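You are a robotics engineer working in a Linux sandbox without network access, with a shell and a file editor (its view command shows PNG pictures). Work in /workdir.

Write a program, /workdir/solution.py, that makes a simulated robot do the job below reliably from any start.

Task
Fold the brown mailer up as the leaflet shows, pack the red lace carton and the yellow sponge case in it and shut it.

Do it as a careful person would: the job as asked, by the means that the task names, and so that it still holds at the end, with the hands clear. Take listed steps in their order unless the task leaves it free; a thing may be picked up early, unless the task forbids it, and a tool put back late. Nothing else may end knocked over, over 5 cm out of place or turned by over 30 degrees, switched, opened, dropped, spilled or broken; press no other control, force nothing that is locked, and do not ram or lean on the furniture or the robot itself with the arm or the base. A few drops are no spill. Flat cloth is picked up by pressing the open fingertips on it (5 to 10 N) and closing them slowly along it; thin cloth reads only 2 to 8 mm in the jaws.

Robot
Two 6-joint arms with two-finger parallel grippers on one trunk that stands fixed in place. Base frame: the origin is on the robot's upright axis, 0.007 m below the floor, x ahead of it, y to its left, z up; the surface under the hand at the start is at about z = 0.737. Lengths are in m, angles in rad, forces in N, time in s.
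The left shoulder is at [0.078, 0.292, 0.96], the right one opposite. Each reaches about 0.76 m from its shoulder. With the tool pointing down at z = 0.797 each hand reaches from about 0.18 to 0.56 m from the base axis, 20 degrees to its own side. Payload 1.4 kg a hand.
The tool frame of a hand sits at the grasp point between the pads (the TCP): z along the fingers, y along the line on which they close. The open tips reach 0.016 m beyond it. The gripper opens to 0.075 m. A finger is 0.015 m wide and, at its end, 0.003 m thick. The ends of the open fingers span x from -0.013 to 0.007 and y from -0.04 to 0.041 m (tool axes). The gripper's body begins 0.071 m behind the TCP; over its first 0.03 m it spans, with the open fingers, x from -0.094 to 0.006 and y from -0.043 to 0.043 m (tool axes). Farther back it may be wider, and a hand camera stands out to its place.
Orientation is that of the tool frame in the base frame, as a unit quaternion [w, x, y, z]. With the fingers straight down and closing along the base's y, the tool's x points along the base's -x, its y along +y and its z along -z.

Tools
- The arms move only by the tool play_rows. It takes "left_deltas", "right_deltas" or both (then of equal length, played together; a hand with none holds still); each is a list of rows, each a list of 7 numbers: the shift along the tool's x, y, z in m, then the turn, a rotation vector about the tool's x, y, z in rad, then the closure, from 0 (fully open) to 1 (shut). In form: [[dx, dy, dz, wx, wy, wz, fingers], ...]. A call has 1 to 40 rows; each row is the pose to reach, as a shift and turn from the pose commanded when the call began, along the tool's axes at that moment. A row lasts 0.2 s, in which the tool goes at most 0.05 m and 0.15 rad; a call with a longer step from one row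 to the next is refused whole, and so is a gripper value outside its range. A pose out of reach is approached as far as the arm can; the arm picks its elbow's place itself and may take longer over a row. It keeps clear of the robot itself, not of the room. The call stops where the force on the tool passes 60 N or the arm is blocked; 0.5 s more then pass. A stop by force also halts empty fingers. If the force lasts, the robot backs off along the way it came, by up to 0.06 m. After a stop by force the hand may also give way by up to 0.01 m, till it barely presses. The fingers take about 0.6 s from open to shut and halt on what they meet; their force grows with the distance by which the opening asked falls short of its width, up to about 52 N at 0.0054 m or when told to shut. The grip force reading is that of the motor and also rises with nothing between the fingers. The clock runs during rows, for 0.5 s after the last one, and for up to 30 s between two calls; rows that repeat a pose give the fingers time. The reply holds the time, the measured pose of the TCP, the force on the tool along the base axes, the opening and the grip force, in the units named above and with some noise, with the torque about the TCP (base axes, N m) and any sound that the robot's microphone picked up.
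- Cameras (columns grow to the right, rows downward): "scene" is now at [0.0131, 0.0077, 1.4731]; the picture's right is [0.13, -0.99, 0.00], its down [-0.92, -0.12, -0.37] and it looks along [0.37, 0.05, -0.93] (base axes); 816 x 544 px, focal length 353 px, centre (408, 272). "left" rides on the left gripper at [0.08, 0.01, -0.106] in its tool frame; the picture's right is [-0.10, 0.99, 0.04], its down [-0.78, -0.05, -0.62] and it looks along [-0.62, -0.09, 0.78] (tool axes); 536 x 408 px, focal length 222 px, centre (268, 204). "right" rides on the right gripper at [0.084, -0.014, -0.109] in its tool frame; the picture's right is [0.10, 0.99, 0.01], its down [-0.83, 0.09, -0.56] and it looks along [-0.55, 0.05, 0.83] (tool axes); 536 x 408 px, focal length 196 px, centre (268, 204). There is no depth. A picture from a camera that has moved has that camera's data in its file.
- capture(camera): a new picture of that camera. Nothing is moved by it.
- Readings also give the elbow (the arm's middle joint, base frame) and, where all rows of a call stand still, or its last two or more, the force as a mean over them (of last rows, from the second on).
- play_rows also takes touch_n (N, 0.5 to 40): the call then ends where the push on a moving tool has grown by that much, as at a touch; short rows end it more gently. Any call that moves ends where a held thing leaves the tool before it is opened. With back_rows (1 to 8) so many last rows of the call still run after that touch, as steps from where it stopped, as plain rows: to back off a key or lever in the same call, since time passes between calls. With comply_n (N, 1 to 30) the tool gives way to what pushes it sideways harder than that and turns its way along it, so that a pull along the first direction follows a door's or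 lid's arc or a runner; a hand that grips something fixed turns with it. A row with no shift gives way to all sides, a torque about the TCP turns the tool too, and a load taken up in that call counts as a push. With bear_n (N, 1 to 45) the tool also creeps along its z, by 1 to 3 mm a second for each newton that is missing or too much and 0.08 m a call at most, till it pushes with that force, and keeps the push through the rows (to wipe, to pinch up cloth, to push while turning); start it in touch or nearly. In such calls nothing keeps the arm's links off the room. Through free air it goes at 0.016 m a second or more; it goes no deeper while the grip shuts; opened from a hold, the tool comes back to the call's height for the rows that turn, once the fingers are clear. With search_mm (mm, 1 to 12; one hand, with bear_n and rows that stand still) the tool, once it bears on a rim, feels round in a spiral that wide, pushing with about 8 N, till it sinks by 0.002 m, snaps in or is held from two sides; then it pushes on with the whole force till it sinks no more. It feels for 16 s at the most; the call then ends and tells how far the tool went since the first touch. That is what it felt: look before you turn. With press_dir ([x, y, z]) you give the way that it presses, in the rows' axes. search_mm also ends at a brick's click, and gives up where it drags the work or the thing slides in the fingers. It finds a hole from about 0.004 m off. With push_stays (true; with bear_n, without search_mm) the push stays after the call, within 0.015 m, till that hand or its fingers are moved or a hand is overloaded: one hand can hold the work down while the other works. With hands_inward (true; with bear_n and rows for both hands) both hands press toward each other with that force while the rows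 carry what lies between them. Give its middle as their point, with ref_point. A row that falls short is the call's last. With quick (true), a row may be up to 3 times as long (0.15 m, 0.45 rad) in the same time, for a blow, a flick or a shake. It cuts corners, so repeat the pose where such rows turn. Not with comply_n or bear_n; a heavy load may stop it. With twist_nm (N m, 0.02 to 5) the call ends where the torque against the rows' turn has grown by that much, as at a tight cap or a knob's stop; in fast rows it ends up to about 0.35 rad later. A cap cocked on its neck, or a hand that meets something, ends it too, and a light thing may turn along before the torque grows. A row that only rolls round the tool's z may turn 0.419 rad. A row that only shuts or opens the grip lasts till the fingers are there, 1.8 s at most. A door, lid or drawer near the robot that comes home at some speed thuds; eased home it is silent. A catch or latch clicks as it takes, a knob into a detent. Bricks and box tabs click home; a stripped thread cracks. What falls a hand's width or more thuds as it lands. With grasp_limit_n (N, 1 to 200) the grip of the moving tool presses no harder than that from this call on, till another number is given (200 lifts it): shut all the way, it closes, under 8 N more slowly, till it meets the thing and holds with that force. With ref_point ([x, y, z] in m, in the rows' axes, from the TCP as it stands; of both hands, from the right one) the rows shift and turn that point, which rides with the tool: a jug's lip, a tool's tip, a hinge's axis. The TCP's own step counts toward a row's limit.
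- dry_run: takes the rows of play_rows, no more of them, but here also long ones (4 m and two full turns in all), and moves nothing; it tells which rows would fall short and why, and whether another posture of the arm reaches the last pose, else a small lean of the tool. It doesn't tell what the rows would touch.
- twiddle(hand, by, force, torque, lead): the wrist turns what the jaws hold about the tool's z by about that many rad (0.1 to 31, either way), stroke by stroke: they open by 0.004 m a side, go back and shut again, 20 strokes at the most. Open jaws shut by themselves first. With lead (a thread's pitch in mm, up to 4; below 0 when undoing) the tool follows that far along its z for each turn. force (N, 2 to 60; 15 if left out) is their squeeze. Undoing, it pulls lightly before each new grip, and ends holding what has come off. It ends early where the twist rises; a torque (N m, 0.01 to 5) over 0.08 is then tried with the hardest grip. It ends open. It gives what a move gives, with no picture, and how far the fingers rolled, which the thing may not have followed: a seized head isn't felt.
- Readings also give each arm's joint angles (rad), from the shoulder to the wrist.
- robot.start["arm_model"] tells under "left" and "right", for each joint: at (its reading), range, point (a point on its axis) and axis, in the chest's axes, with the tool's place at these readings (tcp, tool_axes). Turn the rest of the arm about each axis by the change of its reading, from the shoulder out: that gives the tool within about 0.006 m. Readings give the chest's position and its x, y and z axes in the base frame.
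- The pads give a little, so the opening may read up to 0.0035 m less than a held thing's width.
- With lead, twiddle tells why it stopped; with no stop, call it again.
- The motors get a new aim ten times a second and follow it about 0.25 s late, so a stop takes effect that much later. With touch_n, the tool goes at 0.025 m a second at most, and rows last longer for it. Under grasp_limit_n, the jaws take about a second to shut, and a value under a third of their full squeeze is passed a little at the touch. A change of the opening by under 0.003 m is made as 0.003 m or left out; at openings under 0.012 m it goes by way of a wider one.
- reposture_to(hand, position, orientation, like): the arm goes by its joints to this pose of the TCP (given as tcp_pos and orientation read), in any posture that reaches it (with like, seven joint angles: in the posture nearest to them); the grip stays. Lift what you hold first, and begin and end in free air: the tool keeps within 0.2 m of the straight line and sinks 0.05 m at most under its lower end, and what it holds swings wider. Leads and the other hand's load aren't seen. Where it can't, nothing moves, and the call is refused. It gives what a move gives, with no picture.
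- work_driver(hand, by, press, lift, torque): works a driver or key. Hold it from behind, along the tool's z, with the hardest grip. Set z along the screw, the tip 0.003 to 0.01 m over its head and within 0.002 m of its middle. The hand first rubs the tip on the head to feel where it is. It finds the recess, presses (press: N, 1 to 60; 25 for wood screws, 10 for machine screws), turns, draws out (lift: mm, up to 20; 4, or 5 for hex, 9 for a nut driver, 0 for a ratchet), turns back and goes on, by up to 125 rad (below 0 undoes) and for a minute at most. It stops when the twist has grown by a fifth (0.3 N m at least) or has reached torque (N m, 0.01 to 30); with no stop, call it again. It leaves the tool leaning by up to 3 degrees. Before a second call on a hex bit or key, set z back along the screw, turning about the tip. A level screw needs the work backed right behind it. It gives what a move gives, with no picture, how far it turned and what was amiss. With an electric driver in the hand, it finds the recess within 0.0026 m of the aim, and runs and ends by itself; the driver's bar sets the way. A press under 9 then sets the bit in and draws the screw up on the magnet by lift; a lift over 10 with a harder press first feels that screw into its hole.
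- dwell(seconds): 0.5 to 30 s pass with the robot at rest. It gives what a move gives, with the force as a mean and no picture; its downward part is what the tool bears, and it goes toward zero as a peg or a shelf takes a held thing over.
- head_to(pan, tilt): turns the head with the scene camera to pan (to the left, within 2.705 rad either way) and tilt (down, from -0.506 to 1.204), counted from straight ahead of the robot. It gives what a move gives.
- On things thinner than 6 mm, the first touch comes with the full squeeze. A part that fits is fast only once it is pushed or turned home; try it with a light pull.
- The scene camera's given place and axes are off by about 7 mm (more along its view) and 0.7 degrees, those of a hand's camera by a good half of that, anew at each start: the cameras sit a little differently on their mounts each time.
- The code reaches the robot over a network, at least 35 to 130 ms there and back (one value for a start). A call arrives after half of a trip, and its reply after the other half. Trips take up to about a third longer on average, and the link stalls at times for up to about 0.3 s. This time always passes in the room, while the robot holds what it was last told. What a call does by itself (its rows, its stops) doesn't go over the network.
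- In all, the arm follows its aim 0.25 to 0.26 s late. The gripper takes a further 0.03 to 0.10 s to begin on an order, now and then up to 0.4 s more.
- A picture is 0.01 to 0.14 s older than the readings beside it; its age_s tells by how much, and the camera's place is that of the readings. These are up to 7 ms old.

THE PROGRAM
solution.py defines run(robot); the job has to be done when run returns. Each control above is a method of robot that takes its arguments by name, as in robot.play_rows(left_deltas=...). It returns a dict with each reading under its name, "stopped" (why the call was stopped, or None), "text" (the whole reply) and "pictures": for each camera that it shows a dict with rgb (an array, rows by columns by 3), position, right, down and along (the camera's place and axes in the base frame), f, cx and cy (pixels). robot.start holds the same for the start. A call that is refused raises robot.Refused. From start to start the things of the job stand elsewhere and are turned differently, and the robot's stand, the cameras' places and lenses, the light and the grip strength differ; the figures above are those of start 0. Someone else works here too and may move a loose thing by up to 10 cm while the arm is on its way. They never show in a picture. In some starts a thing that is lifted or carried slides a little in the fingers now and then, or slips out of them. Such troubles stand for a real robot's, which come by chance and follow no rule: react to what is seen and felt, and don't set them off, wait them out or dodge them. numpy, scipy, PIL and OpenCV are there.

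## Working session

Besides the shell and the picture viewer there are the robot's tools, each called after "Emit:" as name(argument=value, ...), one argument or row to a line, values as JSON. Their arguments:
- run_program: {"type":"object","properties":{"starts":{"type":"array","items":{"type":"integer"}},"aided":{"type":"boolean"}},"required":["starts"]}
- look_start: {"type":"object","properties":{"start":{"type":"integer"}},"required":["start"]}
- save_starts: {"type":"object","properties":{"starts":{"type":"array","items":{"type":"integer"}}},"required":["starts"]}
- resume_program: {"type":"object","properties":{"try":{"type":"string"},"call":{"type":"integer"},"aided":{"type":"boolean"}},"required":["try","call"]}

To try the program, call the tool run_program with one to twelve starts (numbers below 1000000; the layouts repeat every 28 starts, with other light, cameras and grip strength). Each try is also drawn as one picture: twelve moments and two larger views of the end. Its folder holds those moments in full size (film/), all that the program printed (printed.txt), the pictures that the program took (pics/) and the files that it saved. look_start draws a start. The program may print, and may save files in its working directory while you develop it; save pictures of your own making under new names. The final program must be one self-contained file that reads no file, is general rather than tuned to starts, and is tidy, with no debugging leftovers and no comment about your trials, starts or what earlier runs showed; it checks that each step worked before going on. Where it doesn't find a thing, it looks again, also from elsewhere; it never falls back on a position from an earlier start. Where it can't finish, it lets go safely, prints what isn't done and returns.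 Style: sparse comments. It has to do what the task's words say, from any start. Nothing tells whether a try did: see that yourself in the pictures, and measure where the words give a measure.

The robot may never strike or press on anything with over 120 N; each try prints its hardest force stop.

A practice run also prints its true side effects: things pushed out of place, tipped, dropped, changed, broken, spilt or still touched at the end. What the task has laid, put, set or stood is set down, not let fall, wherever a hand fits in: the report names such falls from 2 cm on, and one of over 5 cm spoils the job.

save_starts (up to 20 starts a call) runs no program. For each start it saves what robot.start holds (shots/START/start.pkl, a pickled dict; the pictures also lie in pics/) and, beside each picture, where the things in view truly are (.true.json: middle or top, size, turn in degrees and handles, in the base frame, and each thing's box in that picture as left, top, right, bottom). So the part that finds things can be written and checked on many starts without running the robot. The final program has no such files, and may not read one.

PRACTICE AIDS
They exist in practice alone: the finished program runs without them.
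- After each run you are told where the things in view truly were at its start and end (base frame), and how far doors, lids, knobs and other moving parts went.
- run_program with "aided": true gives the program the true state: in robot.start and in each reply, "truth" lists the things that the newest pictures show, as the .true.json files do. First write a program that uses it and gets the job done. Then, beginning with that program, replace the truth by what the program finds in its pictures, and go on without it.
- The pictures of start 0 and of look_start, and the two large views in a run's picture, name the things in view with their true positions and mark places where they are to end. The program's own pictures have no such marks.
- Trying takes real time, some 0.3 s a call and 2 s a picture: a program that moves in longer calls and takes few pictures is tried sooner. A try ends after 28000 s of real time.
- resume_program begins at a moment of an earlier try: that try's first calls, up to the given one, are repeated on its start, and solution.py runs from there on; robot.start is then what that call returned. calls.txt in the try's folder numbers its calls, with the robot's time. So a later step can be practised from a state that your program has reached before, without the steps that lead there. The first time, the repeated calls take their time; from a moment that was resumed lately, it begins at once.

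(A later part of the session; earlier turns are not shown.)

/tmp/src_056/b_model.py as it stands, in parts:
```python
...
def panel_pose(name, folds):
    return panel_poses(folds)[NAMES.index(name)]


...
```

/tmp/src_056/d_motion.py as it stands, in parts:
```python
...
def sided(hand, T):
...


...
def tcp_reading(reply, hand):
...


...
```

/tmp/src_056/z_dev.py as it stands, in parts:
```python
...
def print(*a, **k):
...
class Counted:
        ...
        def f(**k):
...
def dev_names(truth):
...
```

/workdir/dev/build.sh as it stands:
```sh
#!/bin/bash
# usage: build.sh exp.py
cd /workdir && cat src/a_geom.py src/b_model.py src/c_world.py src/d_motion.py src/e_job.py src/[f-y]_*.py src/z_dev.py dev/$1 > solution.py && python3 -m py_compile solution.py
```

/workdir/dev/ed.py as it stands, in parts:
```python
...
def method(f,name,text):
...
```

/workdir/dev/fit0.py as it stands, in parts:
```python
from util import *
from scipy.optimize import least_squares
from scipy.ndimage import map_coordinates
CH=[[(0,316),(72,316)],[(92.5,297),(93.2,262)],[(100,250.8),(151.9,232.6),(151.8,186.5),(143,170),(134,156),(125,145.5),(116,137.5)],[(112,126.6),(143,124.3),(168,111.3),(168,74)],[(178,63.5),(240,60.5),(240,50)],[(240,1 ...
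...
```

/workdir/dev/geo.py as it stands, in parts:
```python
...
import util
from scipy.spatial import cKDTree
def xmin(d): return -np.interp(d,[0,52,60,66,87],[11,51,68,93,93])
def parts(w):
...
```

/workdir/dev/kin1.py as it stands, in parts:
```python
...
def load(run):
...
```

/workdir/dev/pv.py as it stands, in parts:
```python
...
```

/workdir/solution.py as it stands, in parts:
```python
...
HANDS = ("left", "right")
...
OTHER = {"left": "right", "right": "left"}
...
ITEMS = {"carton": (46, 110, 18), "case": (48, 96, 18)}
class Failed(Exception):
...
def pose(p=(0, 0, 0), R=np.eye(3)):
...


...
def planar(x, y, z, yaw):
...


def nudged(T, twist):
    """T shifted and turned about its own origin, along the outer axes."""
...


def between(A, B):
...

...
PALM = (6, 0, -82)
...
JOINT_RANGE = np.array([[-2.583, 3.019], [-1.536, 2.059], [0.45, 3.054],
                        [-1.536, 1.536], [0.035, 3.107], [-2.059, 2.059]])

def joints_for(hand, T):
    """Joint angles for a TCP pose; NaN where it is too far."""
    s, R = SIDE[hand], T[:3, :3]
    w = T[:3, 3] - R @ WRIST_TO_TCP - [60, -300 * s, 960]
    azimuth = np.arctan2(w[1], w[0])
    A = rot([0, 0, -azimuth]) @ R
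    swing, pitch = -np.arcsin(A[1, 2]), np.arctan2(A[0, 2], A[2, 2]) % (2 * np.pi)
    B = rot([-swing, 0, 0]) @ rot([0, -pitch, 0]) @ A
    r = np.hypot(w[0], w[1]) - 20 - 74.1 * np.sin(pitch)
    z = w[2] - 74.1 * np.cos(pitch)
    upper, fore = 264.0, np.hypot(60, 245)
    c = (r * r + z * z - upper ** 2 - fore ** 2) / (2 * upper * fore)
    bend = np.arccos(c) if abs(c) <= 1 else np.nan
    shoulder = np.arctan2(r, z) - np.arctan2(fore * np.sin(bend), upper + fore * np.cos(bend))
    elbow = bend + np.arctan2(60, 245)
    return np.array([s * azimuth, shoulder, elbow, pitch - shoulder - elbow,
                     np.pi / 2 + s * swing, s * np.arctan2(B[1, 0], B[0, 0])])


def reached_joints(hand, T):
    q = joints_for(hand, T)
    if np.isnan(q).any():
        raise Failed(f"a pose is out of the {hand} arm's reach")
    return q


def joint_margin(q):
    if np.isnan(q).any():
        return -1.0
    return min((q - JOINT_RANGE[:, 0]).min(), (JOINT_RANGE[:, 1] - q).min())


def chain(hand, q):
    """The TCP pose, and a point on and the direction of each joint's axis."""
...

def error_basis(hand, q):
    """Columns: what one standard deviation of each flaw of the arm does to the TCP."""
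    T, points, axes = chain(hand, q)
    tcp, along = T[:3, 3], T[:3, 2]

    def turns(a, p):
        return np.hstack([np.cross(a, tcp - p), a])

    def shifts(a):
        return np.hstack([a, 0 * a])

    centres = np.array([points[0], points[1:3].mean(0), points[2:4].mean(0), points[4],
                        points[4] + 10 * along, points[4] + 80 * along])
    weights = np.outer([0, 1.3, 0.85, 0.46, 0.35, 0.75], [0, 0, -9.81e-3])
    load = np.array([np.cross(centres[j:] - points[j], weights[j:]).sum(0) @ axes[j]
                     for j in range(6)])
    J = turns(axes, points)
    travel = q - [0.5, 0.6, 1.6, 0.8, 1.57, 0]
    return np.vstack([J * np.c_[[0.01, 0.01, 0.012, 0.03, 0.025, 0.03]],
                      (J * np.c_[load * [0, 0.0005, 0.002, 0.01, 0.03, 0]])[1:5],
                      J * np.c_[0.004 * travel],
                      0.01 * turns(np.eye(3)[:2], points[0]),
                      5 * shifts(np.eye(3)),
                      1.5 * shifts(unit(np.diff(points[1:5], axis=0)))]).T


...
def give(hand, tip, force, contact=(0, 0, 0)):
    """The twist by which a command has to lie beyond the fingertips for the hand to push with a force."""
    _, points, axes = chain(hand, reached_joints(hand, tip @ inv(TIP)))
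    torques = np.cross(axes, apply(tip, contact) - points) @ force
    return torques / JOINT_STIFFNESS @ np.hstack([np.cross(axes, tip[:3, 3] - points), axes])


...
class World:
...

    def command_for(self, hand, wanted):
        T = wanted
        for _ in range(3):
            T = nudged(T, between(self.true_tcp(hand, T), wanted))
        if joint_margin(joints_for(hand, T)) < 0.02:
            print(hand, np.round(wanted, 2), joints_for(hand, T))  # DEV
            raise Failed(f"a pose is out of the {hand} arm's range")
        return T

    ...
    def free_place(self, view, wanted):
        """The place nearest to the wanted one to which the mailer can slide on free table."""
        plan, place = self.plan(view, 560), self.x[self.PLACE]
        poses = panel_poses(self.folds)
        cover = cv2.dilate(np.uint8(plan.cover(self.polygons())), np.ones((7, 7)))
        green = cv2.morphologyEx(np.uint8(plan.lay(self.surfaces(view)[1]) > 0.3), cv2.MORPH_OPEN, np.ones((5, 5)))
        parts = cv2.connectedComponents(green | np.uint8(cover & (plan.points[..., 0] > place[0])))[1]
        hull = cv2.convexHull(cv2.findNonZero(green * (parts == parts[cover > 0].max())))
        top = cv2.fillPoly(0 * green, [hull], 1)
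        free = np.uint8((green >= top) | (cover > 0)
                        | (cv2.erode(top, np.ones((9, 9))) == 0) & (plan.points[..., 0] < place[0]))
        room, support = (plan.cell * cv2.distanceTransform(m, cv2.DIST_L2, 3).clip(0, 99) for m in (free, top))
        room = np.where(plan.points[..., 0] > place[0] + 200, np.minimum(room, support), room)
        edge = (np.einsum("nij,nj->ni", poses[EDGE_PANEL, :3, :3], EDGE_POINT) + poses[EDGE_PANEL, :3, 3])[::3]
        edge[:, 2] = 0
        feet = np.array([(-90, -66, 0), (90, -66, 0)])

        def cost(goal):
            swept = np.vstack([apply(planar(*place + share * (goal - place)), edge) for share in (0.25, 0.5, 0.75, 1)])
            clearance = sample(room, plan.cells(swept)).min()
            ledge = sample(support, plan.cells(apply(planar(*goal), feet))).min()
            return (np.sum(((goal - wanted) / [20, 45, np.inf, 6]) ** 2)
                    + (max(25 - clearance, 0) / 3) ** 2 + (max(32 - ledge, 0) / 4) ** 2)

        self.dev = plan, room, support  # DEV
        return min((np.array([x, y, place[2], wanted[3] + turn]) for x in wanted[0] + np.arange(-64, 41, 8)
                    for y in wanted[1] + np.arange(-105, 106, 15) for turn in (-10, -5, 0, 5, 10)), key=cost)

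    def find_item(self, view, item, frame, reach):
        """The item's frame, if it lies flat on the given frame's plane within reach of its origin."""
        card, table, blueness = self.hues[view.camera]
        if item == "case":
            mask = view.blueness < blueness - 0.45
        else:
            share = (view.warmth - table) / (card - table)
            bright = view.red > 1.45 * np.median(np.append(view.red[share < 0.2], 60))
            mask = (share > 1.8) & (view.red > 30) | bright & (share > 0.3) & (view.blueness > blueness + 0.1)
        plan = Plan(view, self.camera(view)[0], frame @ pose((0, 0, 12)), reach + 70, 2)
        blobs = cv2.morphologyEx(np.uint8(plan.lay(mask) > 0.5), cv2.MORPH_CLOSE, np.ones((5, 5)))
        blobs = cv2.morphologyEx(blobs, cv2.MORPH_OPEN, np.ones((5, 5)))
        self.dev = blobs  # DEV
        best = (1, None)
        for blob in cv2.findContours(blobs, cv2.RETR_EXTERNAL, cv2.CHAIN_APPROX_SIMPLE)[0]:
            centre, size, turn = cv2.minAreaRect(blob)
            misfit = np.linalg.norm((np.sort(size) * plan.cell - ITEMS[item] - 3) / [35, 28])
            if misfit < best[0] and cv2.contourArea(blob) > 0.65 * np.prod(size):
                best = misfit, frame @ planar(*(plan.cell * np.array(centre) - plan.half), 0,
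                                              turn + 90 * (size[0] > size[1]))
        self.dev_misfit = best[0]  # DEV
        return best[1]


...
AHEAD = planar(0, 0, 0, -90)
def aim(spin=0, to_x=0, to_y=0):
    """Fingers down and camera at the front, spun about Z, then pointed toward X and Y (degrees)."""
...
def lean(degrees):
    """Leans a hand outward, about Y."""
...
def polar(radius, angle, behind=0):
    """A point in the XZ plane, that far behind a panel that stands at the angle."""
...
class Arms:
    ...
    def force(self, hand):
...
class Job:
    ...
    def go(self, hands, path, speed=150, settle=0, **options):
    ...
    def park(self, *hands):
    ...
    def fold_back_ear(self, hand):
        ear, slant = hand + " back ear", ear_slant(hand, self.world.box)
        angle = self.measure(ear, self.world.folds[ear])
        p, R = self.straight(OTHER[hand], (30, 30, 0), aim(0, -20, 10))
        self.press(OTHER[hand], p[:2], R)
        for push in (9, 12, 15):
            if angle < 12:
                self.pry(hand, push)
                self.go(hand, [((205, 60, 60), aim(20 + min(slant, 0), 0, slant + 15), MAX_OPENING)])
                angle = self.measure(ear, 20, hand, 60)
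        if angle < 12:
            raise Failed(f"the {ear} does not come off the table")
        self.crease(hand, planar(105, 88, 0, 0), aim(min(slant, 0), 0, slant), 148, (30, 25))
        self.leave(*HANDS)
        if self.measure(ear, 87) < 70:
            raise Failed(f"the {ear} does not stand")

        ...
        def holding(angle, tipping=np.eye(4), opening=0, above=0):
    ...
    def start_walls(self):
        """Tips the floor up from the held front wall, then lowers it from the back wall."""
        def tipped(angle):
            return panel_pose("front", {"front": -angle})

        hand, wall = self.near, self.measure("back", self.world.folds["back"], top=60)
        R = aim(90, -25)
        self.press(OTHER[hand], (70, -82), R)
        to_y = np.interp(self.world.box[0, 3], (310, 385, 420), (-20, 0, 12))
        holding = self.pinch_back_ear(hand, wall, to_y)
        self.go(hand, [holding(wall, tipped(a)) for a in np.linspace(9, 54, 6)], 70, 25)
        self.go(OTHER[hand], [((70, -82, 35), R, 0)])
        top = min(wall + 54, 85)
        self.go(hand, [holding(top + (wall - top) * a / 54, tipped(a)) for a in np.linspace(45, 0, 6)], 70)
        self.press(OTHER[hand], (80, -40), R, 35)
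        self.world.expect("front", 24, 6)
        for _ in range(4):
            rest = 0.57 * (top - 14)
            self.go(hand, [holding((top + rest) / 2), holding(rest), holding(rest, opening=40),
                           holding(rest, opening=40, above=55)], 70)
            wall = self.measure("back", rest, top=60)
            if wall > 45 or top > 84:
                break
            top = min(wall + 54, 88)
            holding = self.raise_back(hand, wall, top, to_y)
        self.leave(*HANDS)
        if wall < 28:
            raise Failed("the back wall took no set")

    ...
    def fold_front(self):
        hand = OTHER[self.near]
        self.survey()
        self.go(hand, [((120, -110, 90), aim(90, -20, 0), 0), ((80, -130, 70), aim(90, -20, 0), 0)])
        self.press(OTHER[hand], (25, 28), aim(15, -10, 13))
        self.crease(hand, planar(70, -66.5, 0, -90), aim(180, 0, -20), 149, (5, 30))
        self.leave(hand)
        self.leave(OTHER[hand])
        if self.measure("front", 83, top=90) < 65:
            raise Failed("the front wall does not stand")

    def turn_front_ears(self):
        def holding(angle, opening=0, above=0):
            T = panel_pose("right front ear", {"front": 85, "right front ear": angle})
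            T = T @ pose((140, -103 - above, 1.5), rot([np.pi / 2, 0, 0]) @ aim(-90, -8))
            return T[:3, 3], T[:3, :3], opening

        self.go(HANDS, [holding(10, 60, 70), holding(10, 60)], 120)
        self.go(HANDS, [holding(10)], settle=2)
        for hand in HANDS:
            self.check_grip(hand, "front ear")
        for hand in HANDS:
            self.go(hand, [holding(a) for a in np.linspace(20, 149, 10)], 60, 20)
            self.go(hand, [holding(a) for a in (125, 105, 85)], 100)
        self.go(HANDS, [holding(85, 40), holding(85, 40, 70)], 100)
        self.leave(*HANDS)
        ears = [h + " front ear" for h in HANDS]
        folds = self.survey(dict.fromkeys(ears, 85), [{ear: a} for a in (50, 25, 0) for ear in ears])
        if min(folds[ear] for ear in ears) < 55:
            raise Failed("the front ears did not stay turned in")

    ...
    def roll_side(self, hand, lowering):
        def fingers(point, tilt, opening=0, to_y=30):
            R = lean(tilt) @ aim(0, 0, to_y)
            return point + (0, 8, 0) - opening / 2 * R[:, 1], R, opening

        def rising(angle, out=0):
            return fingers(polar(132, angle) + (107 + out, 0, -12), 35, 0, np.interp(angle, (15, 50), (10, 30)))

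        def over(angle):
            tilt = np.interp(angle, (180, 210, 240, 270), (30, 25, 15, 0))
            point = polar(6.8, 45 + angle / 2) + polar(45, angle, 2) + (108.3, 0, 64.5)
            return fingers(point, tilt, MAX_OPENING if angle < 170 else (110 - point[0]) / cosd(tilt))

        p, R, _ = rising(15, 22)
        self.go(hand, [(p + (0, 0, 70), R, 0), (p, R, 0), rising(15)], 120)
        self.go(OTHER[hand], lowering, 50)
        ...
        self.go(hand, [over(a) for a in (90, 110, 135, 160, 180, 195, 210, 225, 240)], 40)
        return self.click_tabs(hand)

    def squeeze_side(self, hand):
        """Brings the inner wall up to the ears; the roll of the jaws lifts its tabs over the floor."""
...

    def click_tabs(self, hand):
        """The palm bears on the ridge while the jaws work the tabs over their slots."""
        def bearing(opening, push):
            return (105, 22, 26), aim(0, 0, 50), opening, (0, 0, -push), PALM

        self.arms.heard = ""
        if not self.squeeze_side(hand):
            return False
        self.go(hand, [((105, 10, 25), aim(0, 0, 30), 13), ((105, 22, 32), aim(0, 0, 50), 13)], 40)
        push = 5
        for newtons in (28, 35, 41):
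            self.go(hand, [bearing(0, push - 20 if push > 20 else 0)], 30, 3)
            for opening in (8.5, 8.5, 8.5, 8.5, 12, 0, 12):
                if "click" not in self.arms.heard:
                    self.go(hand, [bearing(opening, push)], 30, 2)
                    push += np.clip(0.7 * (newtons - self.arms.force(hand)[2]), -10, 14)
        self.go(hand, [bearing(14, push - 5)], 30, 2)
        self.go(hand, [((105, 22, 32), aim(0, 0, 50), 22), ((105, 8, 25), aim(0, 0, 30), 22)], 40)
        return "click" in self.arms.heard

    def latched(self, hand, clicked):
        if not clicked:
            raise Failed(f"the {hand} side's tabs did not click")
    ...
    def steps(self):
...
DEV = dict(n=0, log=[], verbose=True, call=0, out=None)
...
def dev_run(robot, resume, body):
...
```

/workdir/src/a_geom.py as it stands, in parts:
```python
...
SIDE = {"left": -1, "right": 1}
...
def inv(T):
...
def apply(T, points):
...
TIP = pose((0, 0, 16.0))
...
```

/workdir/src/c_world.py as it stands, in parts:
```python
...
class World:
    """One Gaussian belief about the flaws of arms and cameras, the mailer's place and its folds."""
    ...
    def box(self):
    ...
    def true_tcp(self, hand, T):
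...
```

```bash
cd /workdir && cat runs/061_start13/log.txt | cut -c1-900; dev/sum
```

```text
every row is in reach
5 [385, 0, 0] 
10 [385, 0, 0] [8 turn_front_ears:956 r arm 1] [8 turn_front_ears:956 r arm(jump) 1]
15 [385, 0, 0] [8 turn_front_ears:956 r arm 1] [8 turn_front_ears:956 l arm(jump) 1] [8 turn_front_ears:956 r arm(jump) 1]
22 [385, 0, 0] [8 turn_front_ears:956 r arm 1] [8 turn_front_ears:956 l arm(jump) 1] [8 turn_front_ears:956 r arm(jump) 1]
5 [385, -50, 0] 
10 [385, -50, 0] [8 turn_front_ears:956 r arm 1]
15 [385, -50, 0] [8 turn_front_ears:956 r arm 1]
22 [385, -50, 0] [8 turn_front_ears:956 r arm 1]
0 [301, 52, 0, 385, 0, 0] 
0 [310, -47, 0, 370, 0, 0] 
0 [345, 0, 0, 360, 0, 0] 
0 [370, 0, 0] 
0 [417, 0, 0] 
0 [425, -75, -5] 
0 [442, -106, 26, 417, 0, 0] [3 square_up:888 lfar -1.0] [3 square_up:890 lj3 0.01]
0 [429, -84, 19, 400, 0, 0] 
0 [338, -94, -53, 353, -60, 0] [8 turn_front_ears:951 lj6 0.06] [7 crease:928 l body 1]
##### 061_start4 ['== 7 raise the front wall after call 95'] goal [425. -75. 735.8 -95. ] goal [385. 0. 735.2 -90. ]  MOVED 0.8871021866798401 [ 36 -8 0 -18]
#103 t223 | L [-71,-106,90] e[-1,1,0] F[-3,-3,-1] w0 front=23
#104 t227 | L [-215,-10,110] e[0,0,0] F[0,0,-1] w0 
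#105 t230 | R [217,-8,110] e[1,1,0] F[0,-1,-1] w0 BOX[0.411,-0.016,0.737] -109.0 0 
  TRUE [0.411, -0.016, 0.737] -109.0 tilt 0 front=23 Lfe=1 Lbe=86 Rbe=84
  MOVED 0.8871021866798401 [ 36  -8   0 -18]
  seen 27 scene 243 of 352 [ 418.6   -8.9  735.3 -108.6] front=18 back=41 lid=-4 tuck=-3 Lfe=2 Lbe=87 Louter=-2 Ltop=1 Linner=1 Rfe=-1 Rbe=85 Router=-1 Rtop=1
   fold_front <run_path>.Failed: the front wall does not stand
##### 061_start5 ['== 11 pack the carton after call 177'] goal [353. -60. 724.3 -90. ] goal [385. -60. 723.9 -90. ]
#175 t382 | R [106,7,23] e[1,-1,-2] F[1,-4,2] w22 
#176 t384 | L [-105,7,24] e[0,-1,-1] F[-1,-1,0] w24 Ltop=84
#177 t386 | L [-214,-7,110] e[1,-1,0] F[2,3,0] w0 | R [214,-13,110] e[-1,1,0] F[0,-5,-1] w0 
== 11 pack the carton after call 177
#178 t388 | L [-393,-193,237] e[0,0,0] F[2,0,-3] w0 | R [269,-202,235] e[2,2,-1] F[0,0,-2] w0 
  TRUE [0.378, -0.063, 0.727] -89.0 tilt 0 front=88 Louter=90 Ltop=84 Rfe=90 Rbe=90 Router=90 Rtop=92 Rinner=88
   pack > find_item > find_item ValueError: operands could not be broadcast together with shapes (2,) (3,) 
##### 061_start8 ['== 11 pack the carton after call 179'] goal [353. -45. 723.5 -90. ] goal [385. -45. 723.5 -90. ]  MOVED 0.9365976452827454 [12 8 0 -3]
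#177 t369 | R [104,7,26] e[-1,-1,1] F[-1,1,-3] w22 
#178 t371 | L [-106,7,24] e[-1,-1,-1] F[0,1,2] w24 BOX[0.384,-0.036,0.725] -91.0 0 Ltop=90
#179 t373 | L [-213,-17,110] e[1,-1,0] F[1,3,-2] w0 | R [217,-3,108] e[2,1,-2] F[-1,-2,-1] w0 
== 11 pack the carton after call 179
#180 t375 | L [-363,-204,240] e[1,3,3] F[-1,2,1] w0 | R [296,-188,234] e[0,2,-3] F[0,-2,-3] w0 
  TRUE [0.384, -0.036, 0.725] -91.0 tilt 0 front=89 Louter=90 Ltop=90 Linner=89 Rfe=90 Rbe=90 Router=90 Rtop=80 Rinner=99
   pack > find_item > find_item ValueError: operands could not be broadcast together with shapes (2,) (3,) 
##### 061_start13 [] 
##### 061_start24 ['== 5 raise the back wall after call 62'] goal [345. 0. 726.5 -90. ]
#64 t125 | R [74,-81,13] e[4,1,1] F[0,-1,2] w0 
#65 t127 | R [77,-85,-2] e[-12,8,8] F[2,-1,31] w0 
left [[ -1.   -0.   -0.2 454.9]
 [ -0.    1.   -0.  110.7]
 [  0.2  -0.   -1.  822.7]
 [  0.    0.    0.    1. ]] [0.4 1.2 0.6 1.5 1.6 0.4]
   start_walls > pinch_back_ear > go > go_both > move > command_for <run_path>.Failed: a pose is out of the left arm's range
```

```bash
cd /workdir && sed -n '/== 10/,/== 11/p' runs/061_start8/log.txt | cut -c1-200 | grep -v -E "TRUE|seen"; sed -n '/== 6/,/#103/p' runs/061_start4/log.txt | cut -c1-200 | grep -v TRUE;  python3 dev/pv.py 061_start4
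```

```text
== 10 lock the other side wall after call 158
  MOVED 0.9365976452827454 [12  8  0 -3]
#160 t338 | L [-106,9,26] e[-1,1,1] F[2,1,4] w9 BOX[0.381,-0.036,0.725] -91.0 0 Linner=89
#161 t338 | L [-108,8,26] e[0,0,0] F[3,3,3] w9 BOX[0.381,-0.036,0.738] -91.0 6 
#162 t341 | R [235,6,20] e[0,-2,-3] F[1,1,0] w0 BOX[0.381,-0.036,0.737] -92.0 6 
#163 t342 | L [-106,8,24] e[5,13,8] F[0,0,16] w9 BOX[0.382,-0.036,0.726] -92.0 0 Router=8 Rtop=4 Rinner=4
#164 t345 | R [153,9,110] e[1,1,-2] F[2,-4,1] w0 BOX[0.382,-0.036,0.725] -91.0 0 Rfe=86 Router=58 Rtop=17 Rinner=9
#165 t350 | R [94,11,26] e[0,3,2] F[2,1,7] w32 Rfe=90 Rbe=90 Router=90 Rtop=99 Rinner=50
#166 t353 | R [100,12,24] e[-4,2,1] F[-1,5,-1] w16 BOX[0.382,-0.036,0.726] -91.0 0 Rtop=74 Rinner=95
#167 t354 | R [101,12,24] e[-4,2,1] F[3,1,1] w13 Rtop=70 Rinner=103
#168 t357 | l [-106,9,25] e[5,15,10] F[-1,-2,2] w9 | R [105,12,17] e[1,2,-1] F[0,0,-1] w13 BOX[0.383,-0.035,0.725] -91.0 0 Rtop=77 Rinner=102 stopped in row 10 (right hand): the held thing left the to
#169 t358 | L [-106,8,24] e[5,13,8] F[-3,-2,15] w9 | R [105,10,18] e[1,0,0] F[-1,2,-2] w13 
#170 t359 | R [105,10,18] e[0,0,0] F[-2,1,0] w9 Rtop=79
#171 t360 | R [104,21,34] e[-1,-1,2] F[0,2,0] w12 Rinner=100
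#172 t362 | R [105,24,32] e[0,2,6] F[3,-12,23] w9 BOX[0.384,-0.035,0.725] -91.0 0 
#173 t363 | R [104,25,32] e[-3,8,10] F[2,-6,19] w9 BOX[0.384,-0.035,0.725] -90.0 0 back=88 Rtop=80 heard: click, click
#174 t365 | R [104,26,33] e[-1,4,7] F[0,-5,7] w9 BOX[0.385,-0.035,0.725] -90.0 0 
#175 t366 | R [104,26,33] e[-1,4,7] F[1,-5,7] w9 
#176 t368 | R [105,17,23] e[-3,1,2] F[1,0,0] w14 Rinner=99
#177 t369 | R [104,7,26] e[-1,-1,1] F[-1,1,-3] w22 
#178 t371 | L [-106,7,24] e[-1,-1,-1] F[0,1,2] w24 BOX[0.384,-0.036,0.725] -91.0 0 Ltop=90
#179 t373 | L [-213,-17,110] e[1,-1,0] F[1,3,-2] w0 | R [217,-3,108] e[2,1,-2] F[-1,-2,-1] w0 
== 11 pack the carton after call 179
== 6 bring the mailer into reach after call 85
#86 t184 | L [-475,-153,195] e[0,1,0] F[2,-3,-2] w0 | R [322,-109,194] e[-1,0,-1] F[1,-1,-2] w0 
  seen 24 scene 238 of 351 [424.8 -81.4 735.2 -93.4] front=22 back=43 lid=-2 tuck=-2 Lbe=87 Lwing=1 Rfe=-1 Rbe=85 Rwing=-1 Router=-2
goal [385.    0.  735.2 -90. ]
#89 t188 | L [-215,-24,110] e[-1,-1,0] F[-2,-6,0] w0 | R [216,1,110] e[0,-2,0] F[1,-5,0] w0 
#90 t190 | R [106,69,52] e[1,0,1] F[0,-4,1] w40 
#91 t192 | R [105,69,52] e[0,0,1] F[0,-2,2] w2 BOX[0.416,-0.091,0.737] -94.0 0 Rbe=90
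#92 t195 | R [23,30,53] e[1,-1,0] F[0,-1,-1] w2 BOX[0.377,-0.01,0.737] -91.0 0 
#93 t197 | R [106,57,102] e[1,0,-2] F[2,-3,-1] w40 BOX[0.376,-0.01,0.737] -91.0 0 Rbe=84
#94 t199 | R [216,-9,109] e[1,1,-1] F[-2,4,0] w0 
  seen 25 scene 208 of 350 [383.8  -2.7 735.3 -90.1] front=22 back=43 lid=-2 tuck=-2 Lbe=87 Lwing=1 Louter=-1 Rfe=-1 Rbe=85 Rwing=-1 Router=-2
== 7 raise the front wall after call 95
  seen 26 scene 207 of 350 [383.8  -2.7 735.3 -90.1] front=22 back=43 lid=-3 tuck=-2 Lbe=87 Lwing=1 Louter=-1 Rfe=-1 Rbe=85 Rwing=-1 Router=-2 Rtop=1
#97 t203 | L [-80,-130,70] e[0,0,0] F[-2,-2,1] w0 
#98 t206 | R [26,29,12] e[1,1,0] F[1,-3,2] w0 
#99 t208 | R [29,25,-2] e[-12,11,14] F[-1,0,26] w0 
#100 t209 | L [-71,-142,6] e[-1,0,1] F[-1,-2,3] w0 
#101 t213 | L [-83,-96,36] e[-13,-16,-10] F[-2,-3,0] w0 | r [27,31,-2] e[-14,17,14] F[1,1,24] w0 BOX[0.386,-0.007,0.737] -95.0 0 front=46 back=39
#102 t221 | L [-94,-50,11] e[-24,-24,-15] F[-8,-9,4] w0 | r [36,52,-1] e[-5,38,15] F[3,4,19] w0 BOX[0.421,-0.016,0.737] -109.0 0 front=30 back=38
#103 t223 | L [-71,-106,90] e[-1,1,0] F[-3,-3,-1] w0 front=23
061_start4 [ 463.558  -52.635  735.779 -122.142] [425.    -75.    735.779 -95.   ]
061_start4 [424.798 -81.351 735.246 -93.409] [385.      0.    735.246 -90.   ]
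```

View /workdir/pics/a.jpg

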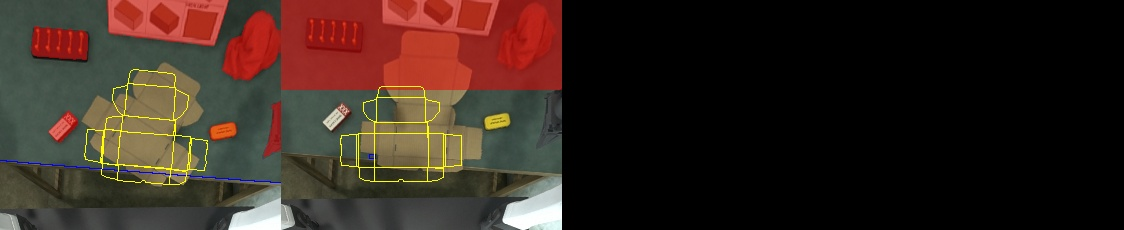

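```bash
cd /workdir && for r in 061_start8 061_start5 056_start13 056_start26; do sed -n '/== 7/,/== 8/p' runs/$r/log.txt | cut -c1-200 | grep -v -E "TRUE|seen" | sed -n 4,8p; echo; done; for r in 061_start8 061_start5 060_start8 060_start5 056_start13; do grep -o -E "^#[0-9]+|[LR]top=[0-9]+|click|^== [0-9]+" <(sed -n '/== 9/,/== 11/p' runs/$r/log.txt | grep -v -E "TRUE|seen"| grep -E "top=|click|==") | tr '\n' ' '; echo; done
```

```text
#99 t204 | R [27,24,1] e[-12,11,15] F[0,0,25] w0 
#100 t205 | L [-70,-141,5] e[0,0,0] F[0,-1,3] w0 
#101 t208 | L [-71,-94,39] e[-1,-14,-7] F[1,-5,3] w0 front=63
#102 t216 | L [-71,-36,23] e[-1,-10,-3] F[-3,-12,12] w0 BOX[0.375,-0.041,0.725] -89.0 0 front=146 Lfe=-27 Rfe=-27
#103 t219 | L [-70,-106,90] e[0,1,0] F[-1,0,-2] w0 front=84 Lfe=-11 Rfe=-11

#99 t212 | R [29,22,0] e[-9,8,14] F[1,-1,28] w0 
#100 t214 | L [-70,-142,6] e[0,-1,1] F[-2,-3,4] w0 
#101 t217 | L [-72,-92,39] e[-2,-13,-7] F[0,-5,4] w0 front=64
#102 t225 | L [-72,-39,23] e[-2,-12,-3] F[-4,-12,13] w0 front=146 Lfe=-26 Rfe=-26
#103 t228 | L [-70,-106,90] e[0,1,0] F[1,0,-3] w0 front=84 Lfe=-10 Rfe=-10

#136 t250 | L [-27,24,0] e[12,10,15] F[-2,-2,29] w0 
#137 t251 | R [69,-142,5] e[-1,0,0] F[0,-1,2] w0 
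#138 t254 | R [72,-97,37] e[2,-18,-9] F[1,-10,4] w0 front=57
#139 t262 | R [73,-45,18] e[3,-19,-8] F[3,-16,14] w0 BOX[0.375,0.017,0.733] -94.0 0 front=144 Lfe=-22 Rfe=-22
#140 t265 | R [69,-105,89] e[-1,1,-1] F[-1,0,-4] w0 front=83 Lfe=-8 Rfe=-8

#143 t271 | L [-30,24,-1] e[13,8,14] F[-1,0,28] w0 
#144 t272 | R [70,-142,5] e[0,-1,0] F[0,-1,3] w0 
#145 t276 | R [73,-108,31] e[3,-29,-15] F[1,-11,8] w0 front=47
#146 t284 | R [74,-50,17] e[4,-23,-10] F[3,-19,20] w0 BOX[0.374,0.005,0.725] -80.0 0 front=146 Lfe=-27 Rfe=-27
#147 t286 | R [71,-105,90] e[1,2,0] F[-2,-2,-4] w0 front=84 Lfe=-10 Rfe=-10

== 9 #124 Ltop=5 #125 Ltop=19 #126 Ltop=92 #127 Ltop=77 #128 Ltop=72 #129 Ltop=69 #131 Ltop=68 #132 Ltop=70 #139 Ltop=68 #140 Ltop=69 #146 Ltop=70 #152 Ltop=71 #154 Ltop=92 click click == 10 #163 Rtop=4 #164 Rtop=17 #165 Rtop=99 #166 Rtop=74 #167 Rtop=70 #168 Rtop=77 #170 Rtop=79 #173 Rtop=80 click click #178 Ltop=90 == 11 
== 9 #124 Ltop=4 #125 Ltop=27 #126 Ltop=90 #127 Ltop=76 #128 Ltop=73 #129 Ltop=69 #131 Ltop=68 #132 Ltop=70 #133 Ltop=68 #134 Ltop=69 #136 Ltop=70 #137 Ltop=75 #138 Ltop=80 click click #141 Ltop=85 == 10 #149 Rtop=4 #150 Rtop=28 #151 Rtop=99 #152 Rtop=79 #153 Rtop=74 #154 Rtop=69 #165 Rtop=68 #166 Rtop=69 #168 Rtop=70 #169 Rtop=73 #170 Rtop=74 #171 Rtop=75 #172 Rtop=91 click click #176 Ltop=84 == 11 
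== 9 #125 Ltop=5 #126 Ltop=23 #127 Ltop=75 #128 Ltop=69 #130 Ltop=70 #131 Ltop=67 #132 Ltop=71 #133 Ltop=69 #136 Ltop=70 #139 Ltop=70 #140 Ltop=70 #145 Ltop=91 click click == 10 #155 Rtop=3 #156 Rtop=28 #157 Rtop=99 #158 Rtop=76 #159 Rtop=72 #160 Rtop=70 #170 Rtop=68 #171 Rtop=69 #175 Rtop=70 #177 Rtop=91 click click #181 Ltop=90 == 11 
== 9 #125 Ltop=5 #126 Ltop=29 #127 Ltop=92 #128 Ltop=75 #130 Ltop=69 #132 Ltop=68 #133 Ltop=70 #134 Ltop=70 #135 Ltop=69 #137 Ltop=70 #140 Ltop=68 #141 Ltop=69 #143 Ltop=70 #145 Ltop=71 #147 Ltop=91 click click == 10 #157 Rtop=4 #158 Rtop=30 #159 Rtop=99 #160 Rtop=79 #161 Rtop=72 #162 Rtop=69 #164 Rtop=70 #166 Rtop=69 #174 Rtop=70 #175 Rtop=69 #178 Rtop=80 #179 Rtop=91 click click #183 Ltop=90 == 11 
== 9 #161 Rtop=5 #162 Rtop=16 #163 Rtop=79 #164 Rtop=69 #166 Rtop=68 #169 Rtop=69 #172 Rtop=74 #173 Rtop=88 click click #174 Rtop=90 == 10 #184 Ltop=5 #185 Ltop=12 #186 Ltop=99 #187 Ltop=72 #189 Ltop=76 #190 Ltop=77 #193 Ltop=80 click click #196 Ltop=86 #198 Rtop=89 == 11 
```

```bash
cd /workdir && cat > dev/cl.py <<'E'
import sys,pickle; sys.path.insert(0,'/workdir/dev')
from geo import *
run,h,a,b=sys.argv[1:5]; h={'L':'left','R':'right'}[h]
log=pickle.load(open('/workdir/runs/%s/log.pkl'%run,'rb')); w=World(log[0][3])
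for e in log:
    if e[0]=='play' and int(a)<=e[1]<=int(b):
        r=e[2]; w.x=e[5]; f=dev_names(r['truth']); T=sided(h,inv(w.box)@w.true_tcp(h,tcp_reading(r,h))@TIP)
        v=[f.get(h+' '+n,np.nan) for n in ('outer','top','inner')]
        Ti=panel_pose('right inner',{'right '+n:x for n,x in zip(('outer','top','inner'),np.nan_to_num(v))})
        print(e[1],'op%.0f w%.1f g%.0f'%(e[4][h],1000*r[h+'_width'],r[h+'_gripper_force']),T[:3,3].round(),'F',(w.box[:3,:3].T@r[h+'_contact_force']*(SIDE[h],1,1)).round(),*v,'tab',apply(Ti,(243,0,1.5))[::2].round(1),'lean%.0f'%np.degrees(-T[0,2]),'click'*('click' in r['text']))
E
python3 dev/cl.py 061_start8 L 126 156; python3 dev/cl.py 061_start8 R 165 174;
```

```text
126 op34 w32.6 g1 [91. 13. 29.] F [ 3. -3.  7.] 90.4 92.5 54.2 tab [65.8  9.7] lean14 
127 op12 w16.6 g48 [97. 14. 27.] F [-1.  1.  4.] 90.2 76.6 92.2 tab [89.1  2.3] lean1 
128 op0 w13.8 g51 [98. 14. 27.] F [ 3. -3.  3.] 90.4 71.8 100.5 tab [93.1  2.2] lean2 
129 op12 w10.6 g2 [101.  13.  18.] F [-1.  0.  0.] 89.9 69.4 108.8 tab [99.9  2. ] lean-0 
130 op12 w10.9 g4 [102.  11.  18.] F [-3.  3. -3.] 89.9 69.4 108.8 tab [99.9  2. ] lean0 
131 op0 w8.6 g51 [102.  11.  18.] F [-4.  4.  1.] 90.0 67.8 112.2 tab [102.    2.2] lean1 
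132 op13 w12.8 g1 [107.  16.  27.] F [-2.  2. -4.] 89.7 69.6 106.5 tab [97.5  2.2] lean0 
133 op0 w8.6 g51 [108.  17.  23.] F [ 1. -0.  2.] 90.3 70.0 110.1 tab [102.    1.9] lean0 
134 op8 w9.0 g44 [108.  18.  23.] F [ 1. -2.  0.] 90.3 69.2 110.8 tab [101.9   2. ] lean0 
135 op8 w8.6 g43 [108.  16.  21.] F [-1.  2. 10.] 90.3 69.3 110.8 tab [102.   2.] lean0 
136 op8 w8.6 g44 [111.  16.  19.] F [ 5. -9. 26.] 90.4 70.1 110.0 tab [102.    1.9] lean-1 
137 op8 w8.6 g44 [111.  16.  19.] F [ 5. -9. 27.] 90.4 70.1 109.9 tab [101.9   1.9] lean-1 
138 op12 w13.1 g7 [110.  15.  17.] F [ 5. -5. 25.] 90.5 68.9 107.8 tab [98.2  2.1] lean-1 
139 op0 w8.6 g51 [111.  15.  16.] F [ 6. -7. 27.] 90.4 67.8 112.2 tab [102.    2.1] lean-1 
140 op12 w12.8 g5 [110.  16.  16.] F [ 3. -6. 28.] 90.4 68.9 107.4 tab [97.8  2.1] lean-0 
141 op0 w8.6 g35 [108.  17.  19.] F [-1.  1.  9.] 90.3 68.3 111.7 tab [102.    2.1] lean-0 
142 op8 w8.6 g51 [111.  15.  14.] F [ 5. -5. 28.] 90.4 68.7 111.3 tab [102.   2.] lean-1 
143 op8 w8.6 g51 [112.  14.  12.] F [  8. -10.  34.] 90.4 69.0 111.1 tab [102.1   2. ] lean-1 
144 op8 w8.6 g51 [112.  14.  12.] F [ 3. -5. 33.] 90.4 68.9 111.1 tab [102.   2.] lean-1 
145 op8 w8.6 g51 [113.  14.  12.] F [  9. -14.  37.] 90.4 69.4 110.6 tab [101.9   1.9] lean-1 
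146 op12 w11.8 g0 [113.  14.  12.] F [ 1. -4. 28.] 89.8 69.9 108.8 tab [100.4   2. ] lean-1 
147 op0 w8.6 g51 [113.  14.  12.] F [ 5. -8. 38.] 90.4 69.9 110.2 tab [102.    1.9] lean-1 
148 op12 w12.2 g2 [113.  15.  13.] F [ 1. -5. 30.] 89.9 69.5 109.1 tab [100.3   2. ] lean-1 
149 op0 w8.6 g51 [109.  18.  19.] F [ 1. -1. 12.] 90.4 69.4 110.6 tab [101.9   1.9] lean-0 
150 op8 w8.6 g51 [113.  15.  12.] F [ 4. -8. 35.] 90.4 69.8 110.3 tab [102.    1.9] lean-1 
151 op8 w8.6 g51 [113.  15.  11.] F [  8. -13.  44.] 90.4 70.6 109.5 tab [102.    1.8] lean-1 
152 op8 w9.0 g51 [113.  15.  12.] F [ 6. -8. 38.] 90.4 70.9 109.2 tab [102.    1.8] lean-1 
153 op8 w9.0 g51 [113.  15.  11.] F [  7. -11.  45.] 90.4 71.0 109.1 tab [102.    1.8] lean-1 
154 op12 w11.8 g0 [113.  14.   9.] F [ 0. -4. 28.] 90.0 91.7 87.9 tab [101.   -0.6] lean-1 click
155 op14 w15.0 g1 [113.  13.   8.] F [ 1. -6. 37.] 89.9 92.1 87.6 tab [101.2  -0.6] lean-1 
156 op22 w20.8 g0 [107.   7.  25.] F [ 2. -3.  1.] 89.6 92.1 87.3 tab [100.8  -0.6] lean0 
165 op34 w31.7 g2 [94. 11. 26.] F [2. 1. 7.] 90.4 99.4 49.6 tab [68.1  7.5] lean13 
166 op12 w16.3 g30 [100.  12.  24.] F [-1.  5. -1.] 90.4 74.5 95.4 tab [90.4  2.3] lean1 
167 op0 w13.1 g50 [101.  12.  24.] F [3. 1. 1.] 90.4 70.4 103.4 tab [94.9  2.2] lean1 
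168 op12 w12.8 g0 [105.  12.  17.] F [ 0. -0. -1.] 89.7 76.9 102.2 tab [100.7   1.2] lean-1 
169 op12 w12.8 g0 [105.  10.  18.] F [-1.  2. -2.] 89.7 77.4 101.7 tab [100.6   1.1] lean-0 
170 op0 w8.6 g51 [105.  10.  18.] F [-2.  1.  0.] 90.2 78.6 101.8 tab [102.1   0.9] lean-0 
171 op13 w12.5 g0 [104.  21.  34.] F [-0.  2.  0.] 89.6 78.7 100.5 tab [100.7   1. ] lean0 
172 op0 w8.6 g51 [105.  24.  32.] F [  3. -12.  23.] 90.4 79.4 100.9 tab [102.    0.8] lean-0 
173 op8 w8.6 g51 [104.  25.  32.] F [ 2. -6. 19.] 90.4 79.5 100.8 tab [102.    0.8] lean-0 click
174 op0 w8.6 g51 [104.  26.  33.] F [ 0. -5.  7.] 90.3 79.7 100.7 tab [102.1   0.8] lean-0 
```

```bash
cd /workdir && python3 - <<'E'
import sys; sys.path.insert(0,'dev'); from ed import *
sub('c','- ITEMS[item] - 3)','- ITEMS[item][:2] - 3)')
# graceful joint limits
sub('a','from scipy.spatial','from scipy.optimize import least_squares\nfrom scipy.spatial')
sub('a','''    """Joint angles for a TCP pose; NaN where it is too far."""''','''    """Joint angles for a TCP pose, with the arm stretched where it is too far."""''')
sub('a','np.arccos(c) if abs(c) <= 1 else np.nan','np.arccos(np.clip(c, -1, 1))')
sub('a','''def reached_joints(hand, T):
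    q = joints_for(hand, T)
    if np.isnan(q).any():
        raise Failed(f"a pose is out of the {hand} arm's reach")
    return q


def joint_margin(q):
    if np.isnan(q).any():
        return -1.0
''','''def joint_margin(q):
''')
sub('a','reached_joints(hand, tip @ inv(TIP))','joints_for(hand, within_reach(hand, tip @ inv(TIP)))')
sub('a','''def error_basis(''','''def within_reach(hand, T):
    """The TCP pose itself or, near a joint's limit, one that leans a little about the fingertips."""
    q = joints_for(hand, T)
    if joint_margin(q) > 0.04:
        return T
    bounds = JOINT_RANGE.T + [[0.04], [-0.04]]
    fit = least_squares(lambda q: between(chain(hand, q)[0] @ TIP, T @ TIP) * [1, 1, 1, 20, 20, 20],
                        np.clip(q, *bounds), bounds=bounds)
    print('  LEAN', hand, q, np.degrees(np.linalg.norm(fit.fun) / 20).round()) if np.linalg.norm(fit.fun) > 1 else 0  # DEV
    if np.linalg.norm(fit.fun) > 6:
        raise Failed(f"a pose is out of the {hand} arm's reach")
    return chain(hand, fit.x)[0]


def error_basis(''')
sub('c','reached_joints(hand, T)','joints_for(hand, T)')
method('c','command_for','''
    def command_for(self, hand, wanted):
        T = wanted
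        for _ in range(3):
            T = nudged(T, between(self.true_tcp(hand, T), wanted))
        return within_reach(hand, T)
''')
sub('f','(310, 385, 420), (-20, 0, 12))','(315, 340, 385, 420), (-12, 0, 3, 12))')
sub('c','parts == parts[cover > 0].max()','parts == parts[len(parts) // 2, len(parts) // 2 + 5]')
method('f','press','''
    def press(self, hand, xy, R, height=100, force=(0, 0, -25)):
        self.go(hand, [((*xy, height), R, 0), ((*xy, 12), R, 0)])
        self.go(hand, [((*xy, -4), R, 0), ((*xy, 0), R, 0, force)], 40)
''')
method('f','crease','''
    def crease(self, hand, hinge, grip, tilts, stiffness):
        """Gets under a pried panel and bends it over."""
        def finger(point, angle, push=0):
            R = hinge[:3, :3] @ lean(np.interp(angle, (20, 70), tilts)) @ grip
            return apply(hinge, point), R, 0, hinge[:3, :3] @ polar(0, angle, -push * angle)

        angles = np.linspace(75, 148, 6)
        self.go(hand, [finger((78, 0, 60), 0), finger((75, 0, 5), 0)], 100)
        self.go(hand, [finger(polar(63, a) - (3, 0, 15), a, stiffness * (a > 20)) for a in (18.5, 30, 45, 60, 75)], 40)
        self.go(hand, [finger(polar(48, a, 2), a, stiffness) for a in angles], 40, 25)
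        self.go(hand, [finger(polar(48, a, 2), a) for a in angles[-2::-1]] + [finger((40, 0, 90), 50)], 100)
''')
sub('f','0, slant), 148, (30, 25))','0, slant), (30, 25), 0)')
sub('f','''        self.press(OTHER[hand], (25, 28), aim(15, -10, 13))
        self.crease(hand, planar(70, -66.5, 0, -90), aim(180, 0, -20), 149, (5, 30))
''','''        self.press(OTHER[hand], (20, 28), aim(15, -10, 13), force=(0, -7, -33))
        self.crease(hand, planar(60, -66.5, 0, -90), aim(180, 0, -20), (5, 30), 0.04)
''')
method('f','click_tabs','''
    def click_tabs(self, hand):
        """The palm bears on the ridge while the jaws lightly keep the tabs over their slots."""
        def bearing(opening, push):
            return (105, 22, 26), aim(0, 0, 50), opening, (0, 0, -push), PALM

        self.arms.heard = ""
        if not self.squeeze_side(hand):
            return False
        self.go(hand, [((105, 10, 25), aim(0, 0, 30), 13), ((105, 22, 32), aim(0, 0, 50), 13)], 40)
        self.go(hand, [bearing(13, 0)], 30)
        push = 10
        for newtons, squeeze in ((30, 8), (36, 14), (42, 5), (42, 20)):
            for opening in (0, 0, 0, 12):
                self.go(hand, [bearing(opening, push)], 30, 3, grasp_limit_n=squeeze)
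                push += np.clip(0.7 * (newtons - self.arms.force(hand)[2]), -10, 14)
            if "click" in self.arms.heard:
                break
        self.go(hand, [bearing(15, push - 10)], 30, 2, grasp_limit_n=200)
        self.go(hand, [((105, 22, 32), aim(0, 0, 50), 22), ((105, 8, 25), aim(0, 0, 30), 22)], 40)
        return "click" in self.arms.heard
''')
sub('f','''            self.go(hand, [holding(a) for a in (125, 105, 85)], 100)
        self.go(HANDS, [holding(85, 40), holding(85, 40, 70)], 100)''','''            self.go(hand, [holding(a) for a in (125, 100, 76)], 100)
        self.go(HANDS, [holding(80, 40), holding(85, 40, 70)], 100)''')
E
cat > dev/x.py <<'E'
def body(j,first=0,last=99):
    for k,(name,f,*a) in list(enumerate(j.steps()))[first:last+1]:
        print('==',k,name,'after call',DEV['call']); DEV['step']=k
        f(*a)
    j.park(*HANDS); print('DONE')
def run(robot): dev_run(robot, None, body)
E
dev/build.sh x.py; python3 - <<'E'
import sys; sys.path.insert(0,'/workdir/dev')
from geo import *
import solution as S,time; S.DEV['out']=sys.stdout
for p,R in (((-105,480,830),aim(0,0,-15)),((-105,560,770),aim(0,0,5))):
    T=AHEAD@pose(p,R); t=time.time(); U=within_reach('left',T); print(between(T@TIP,U@TIP),joints_for('left',U),time.time()-t)
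E
```

```text
  LEAN left [0.368 1.404 0.24  1.743 1.478 0.357] 9.0
[-0.196  0.069 -0.07  -0.057 -0.141  0.024] [0.364 1.244 0.492 1.496 1.472 0.376] 0.01797175407409668
  LEAN left [0.353 1.472 0.24  1.347 1.601 0.352] 6.0
[-0.158  0.059 -0.018 -0.038 -0.103  0.003] [0.353 1.343 0.49  1.117 1.601 0.355] 0.01566624641418457
```

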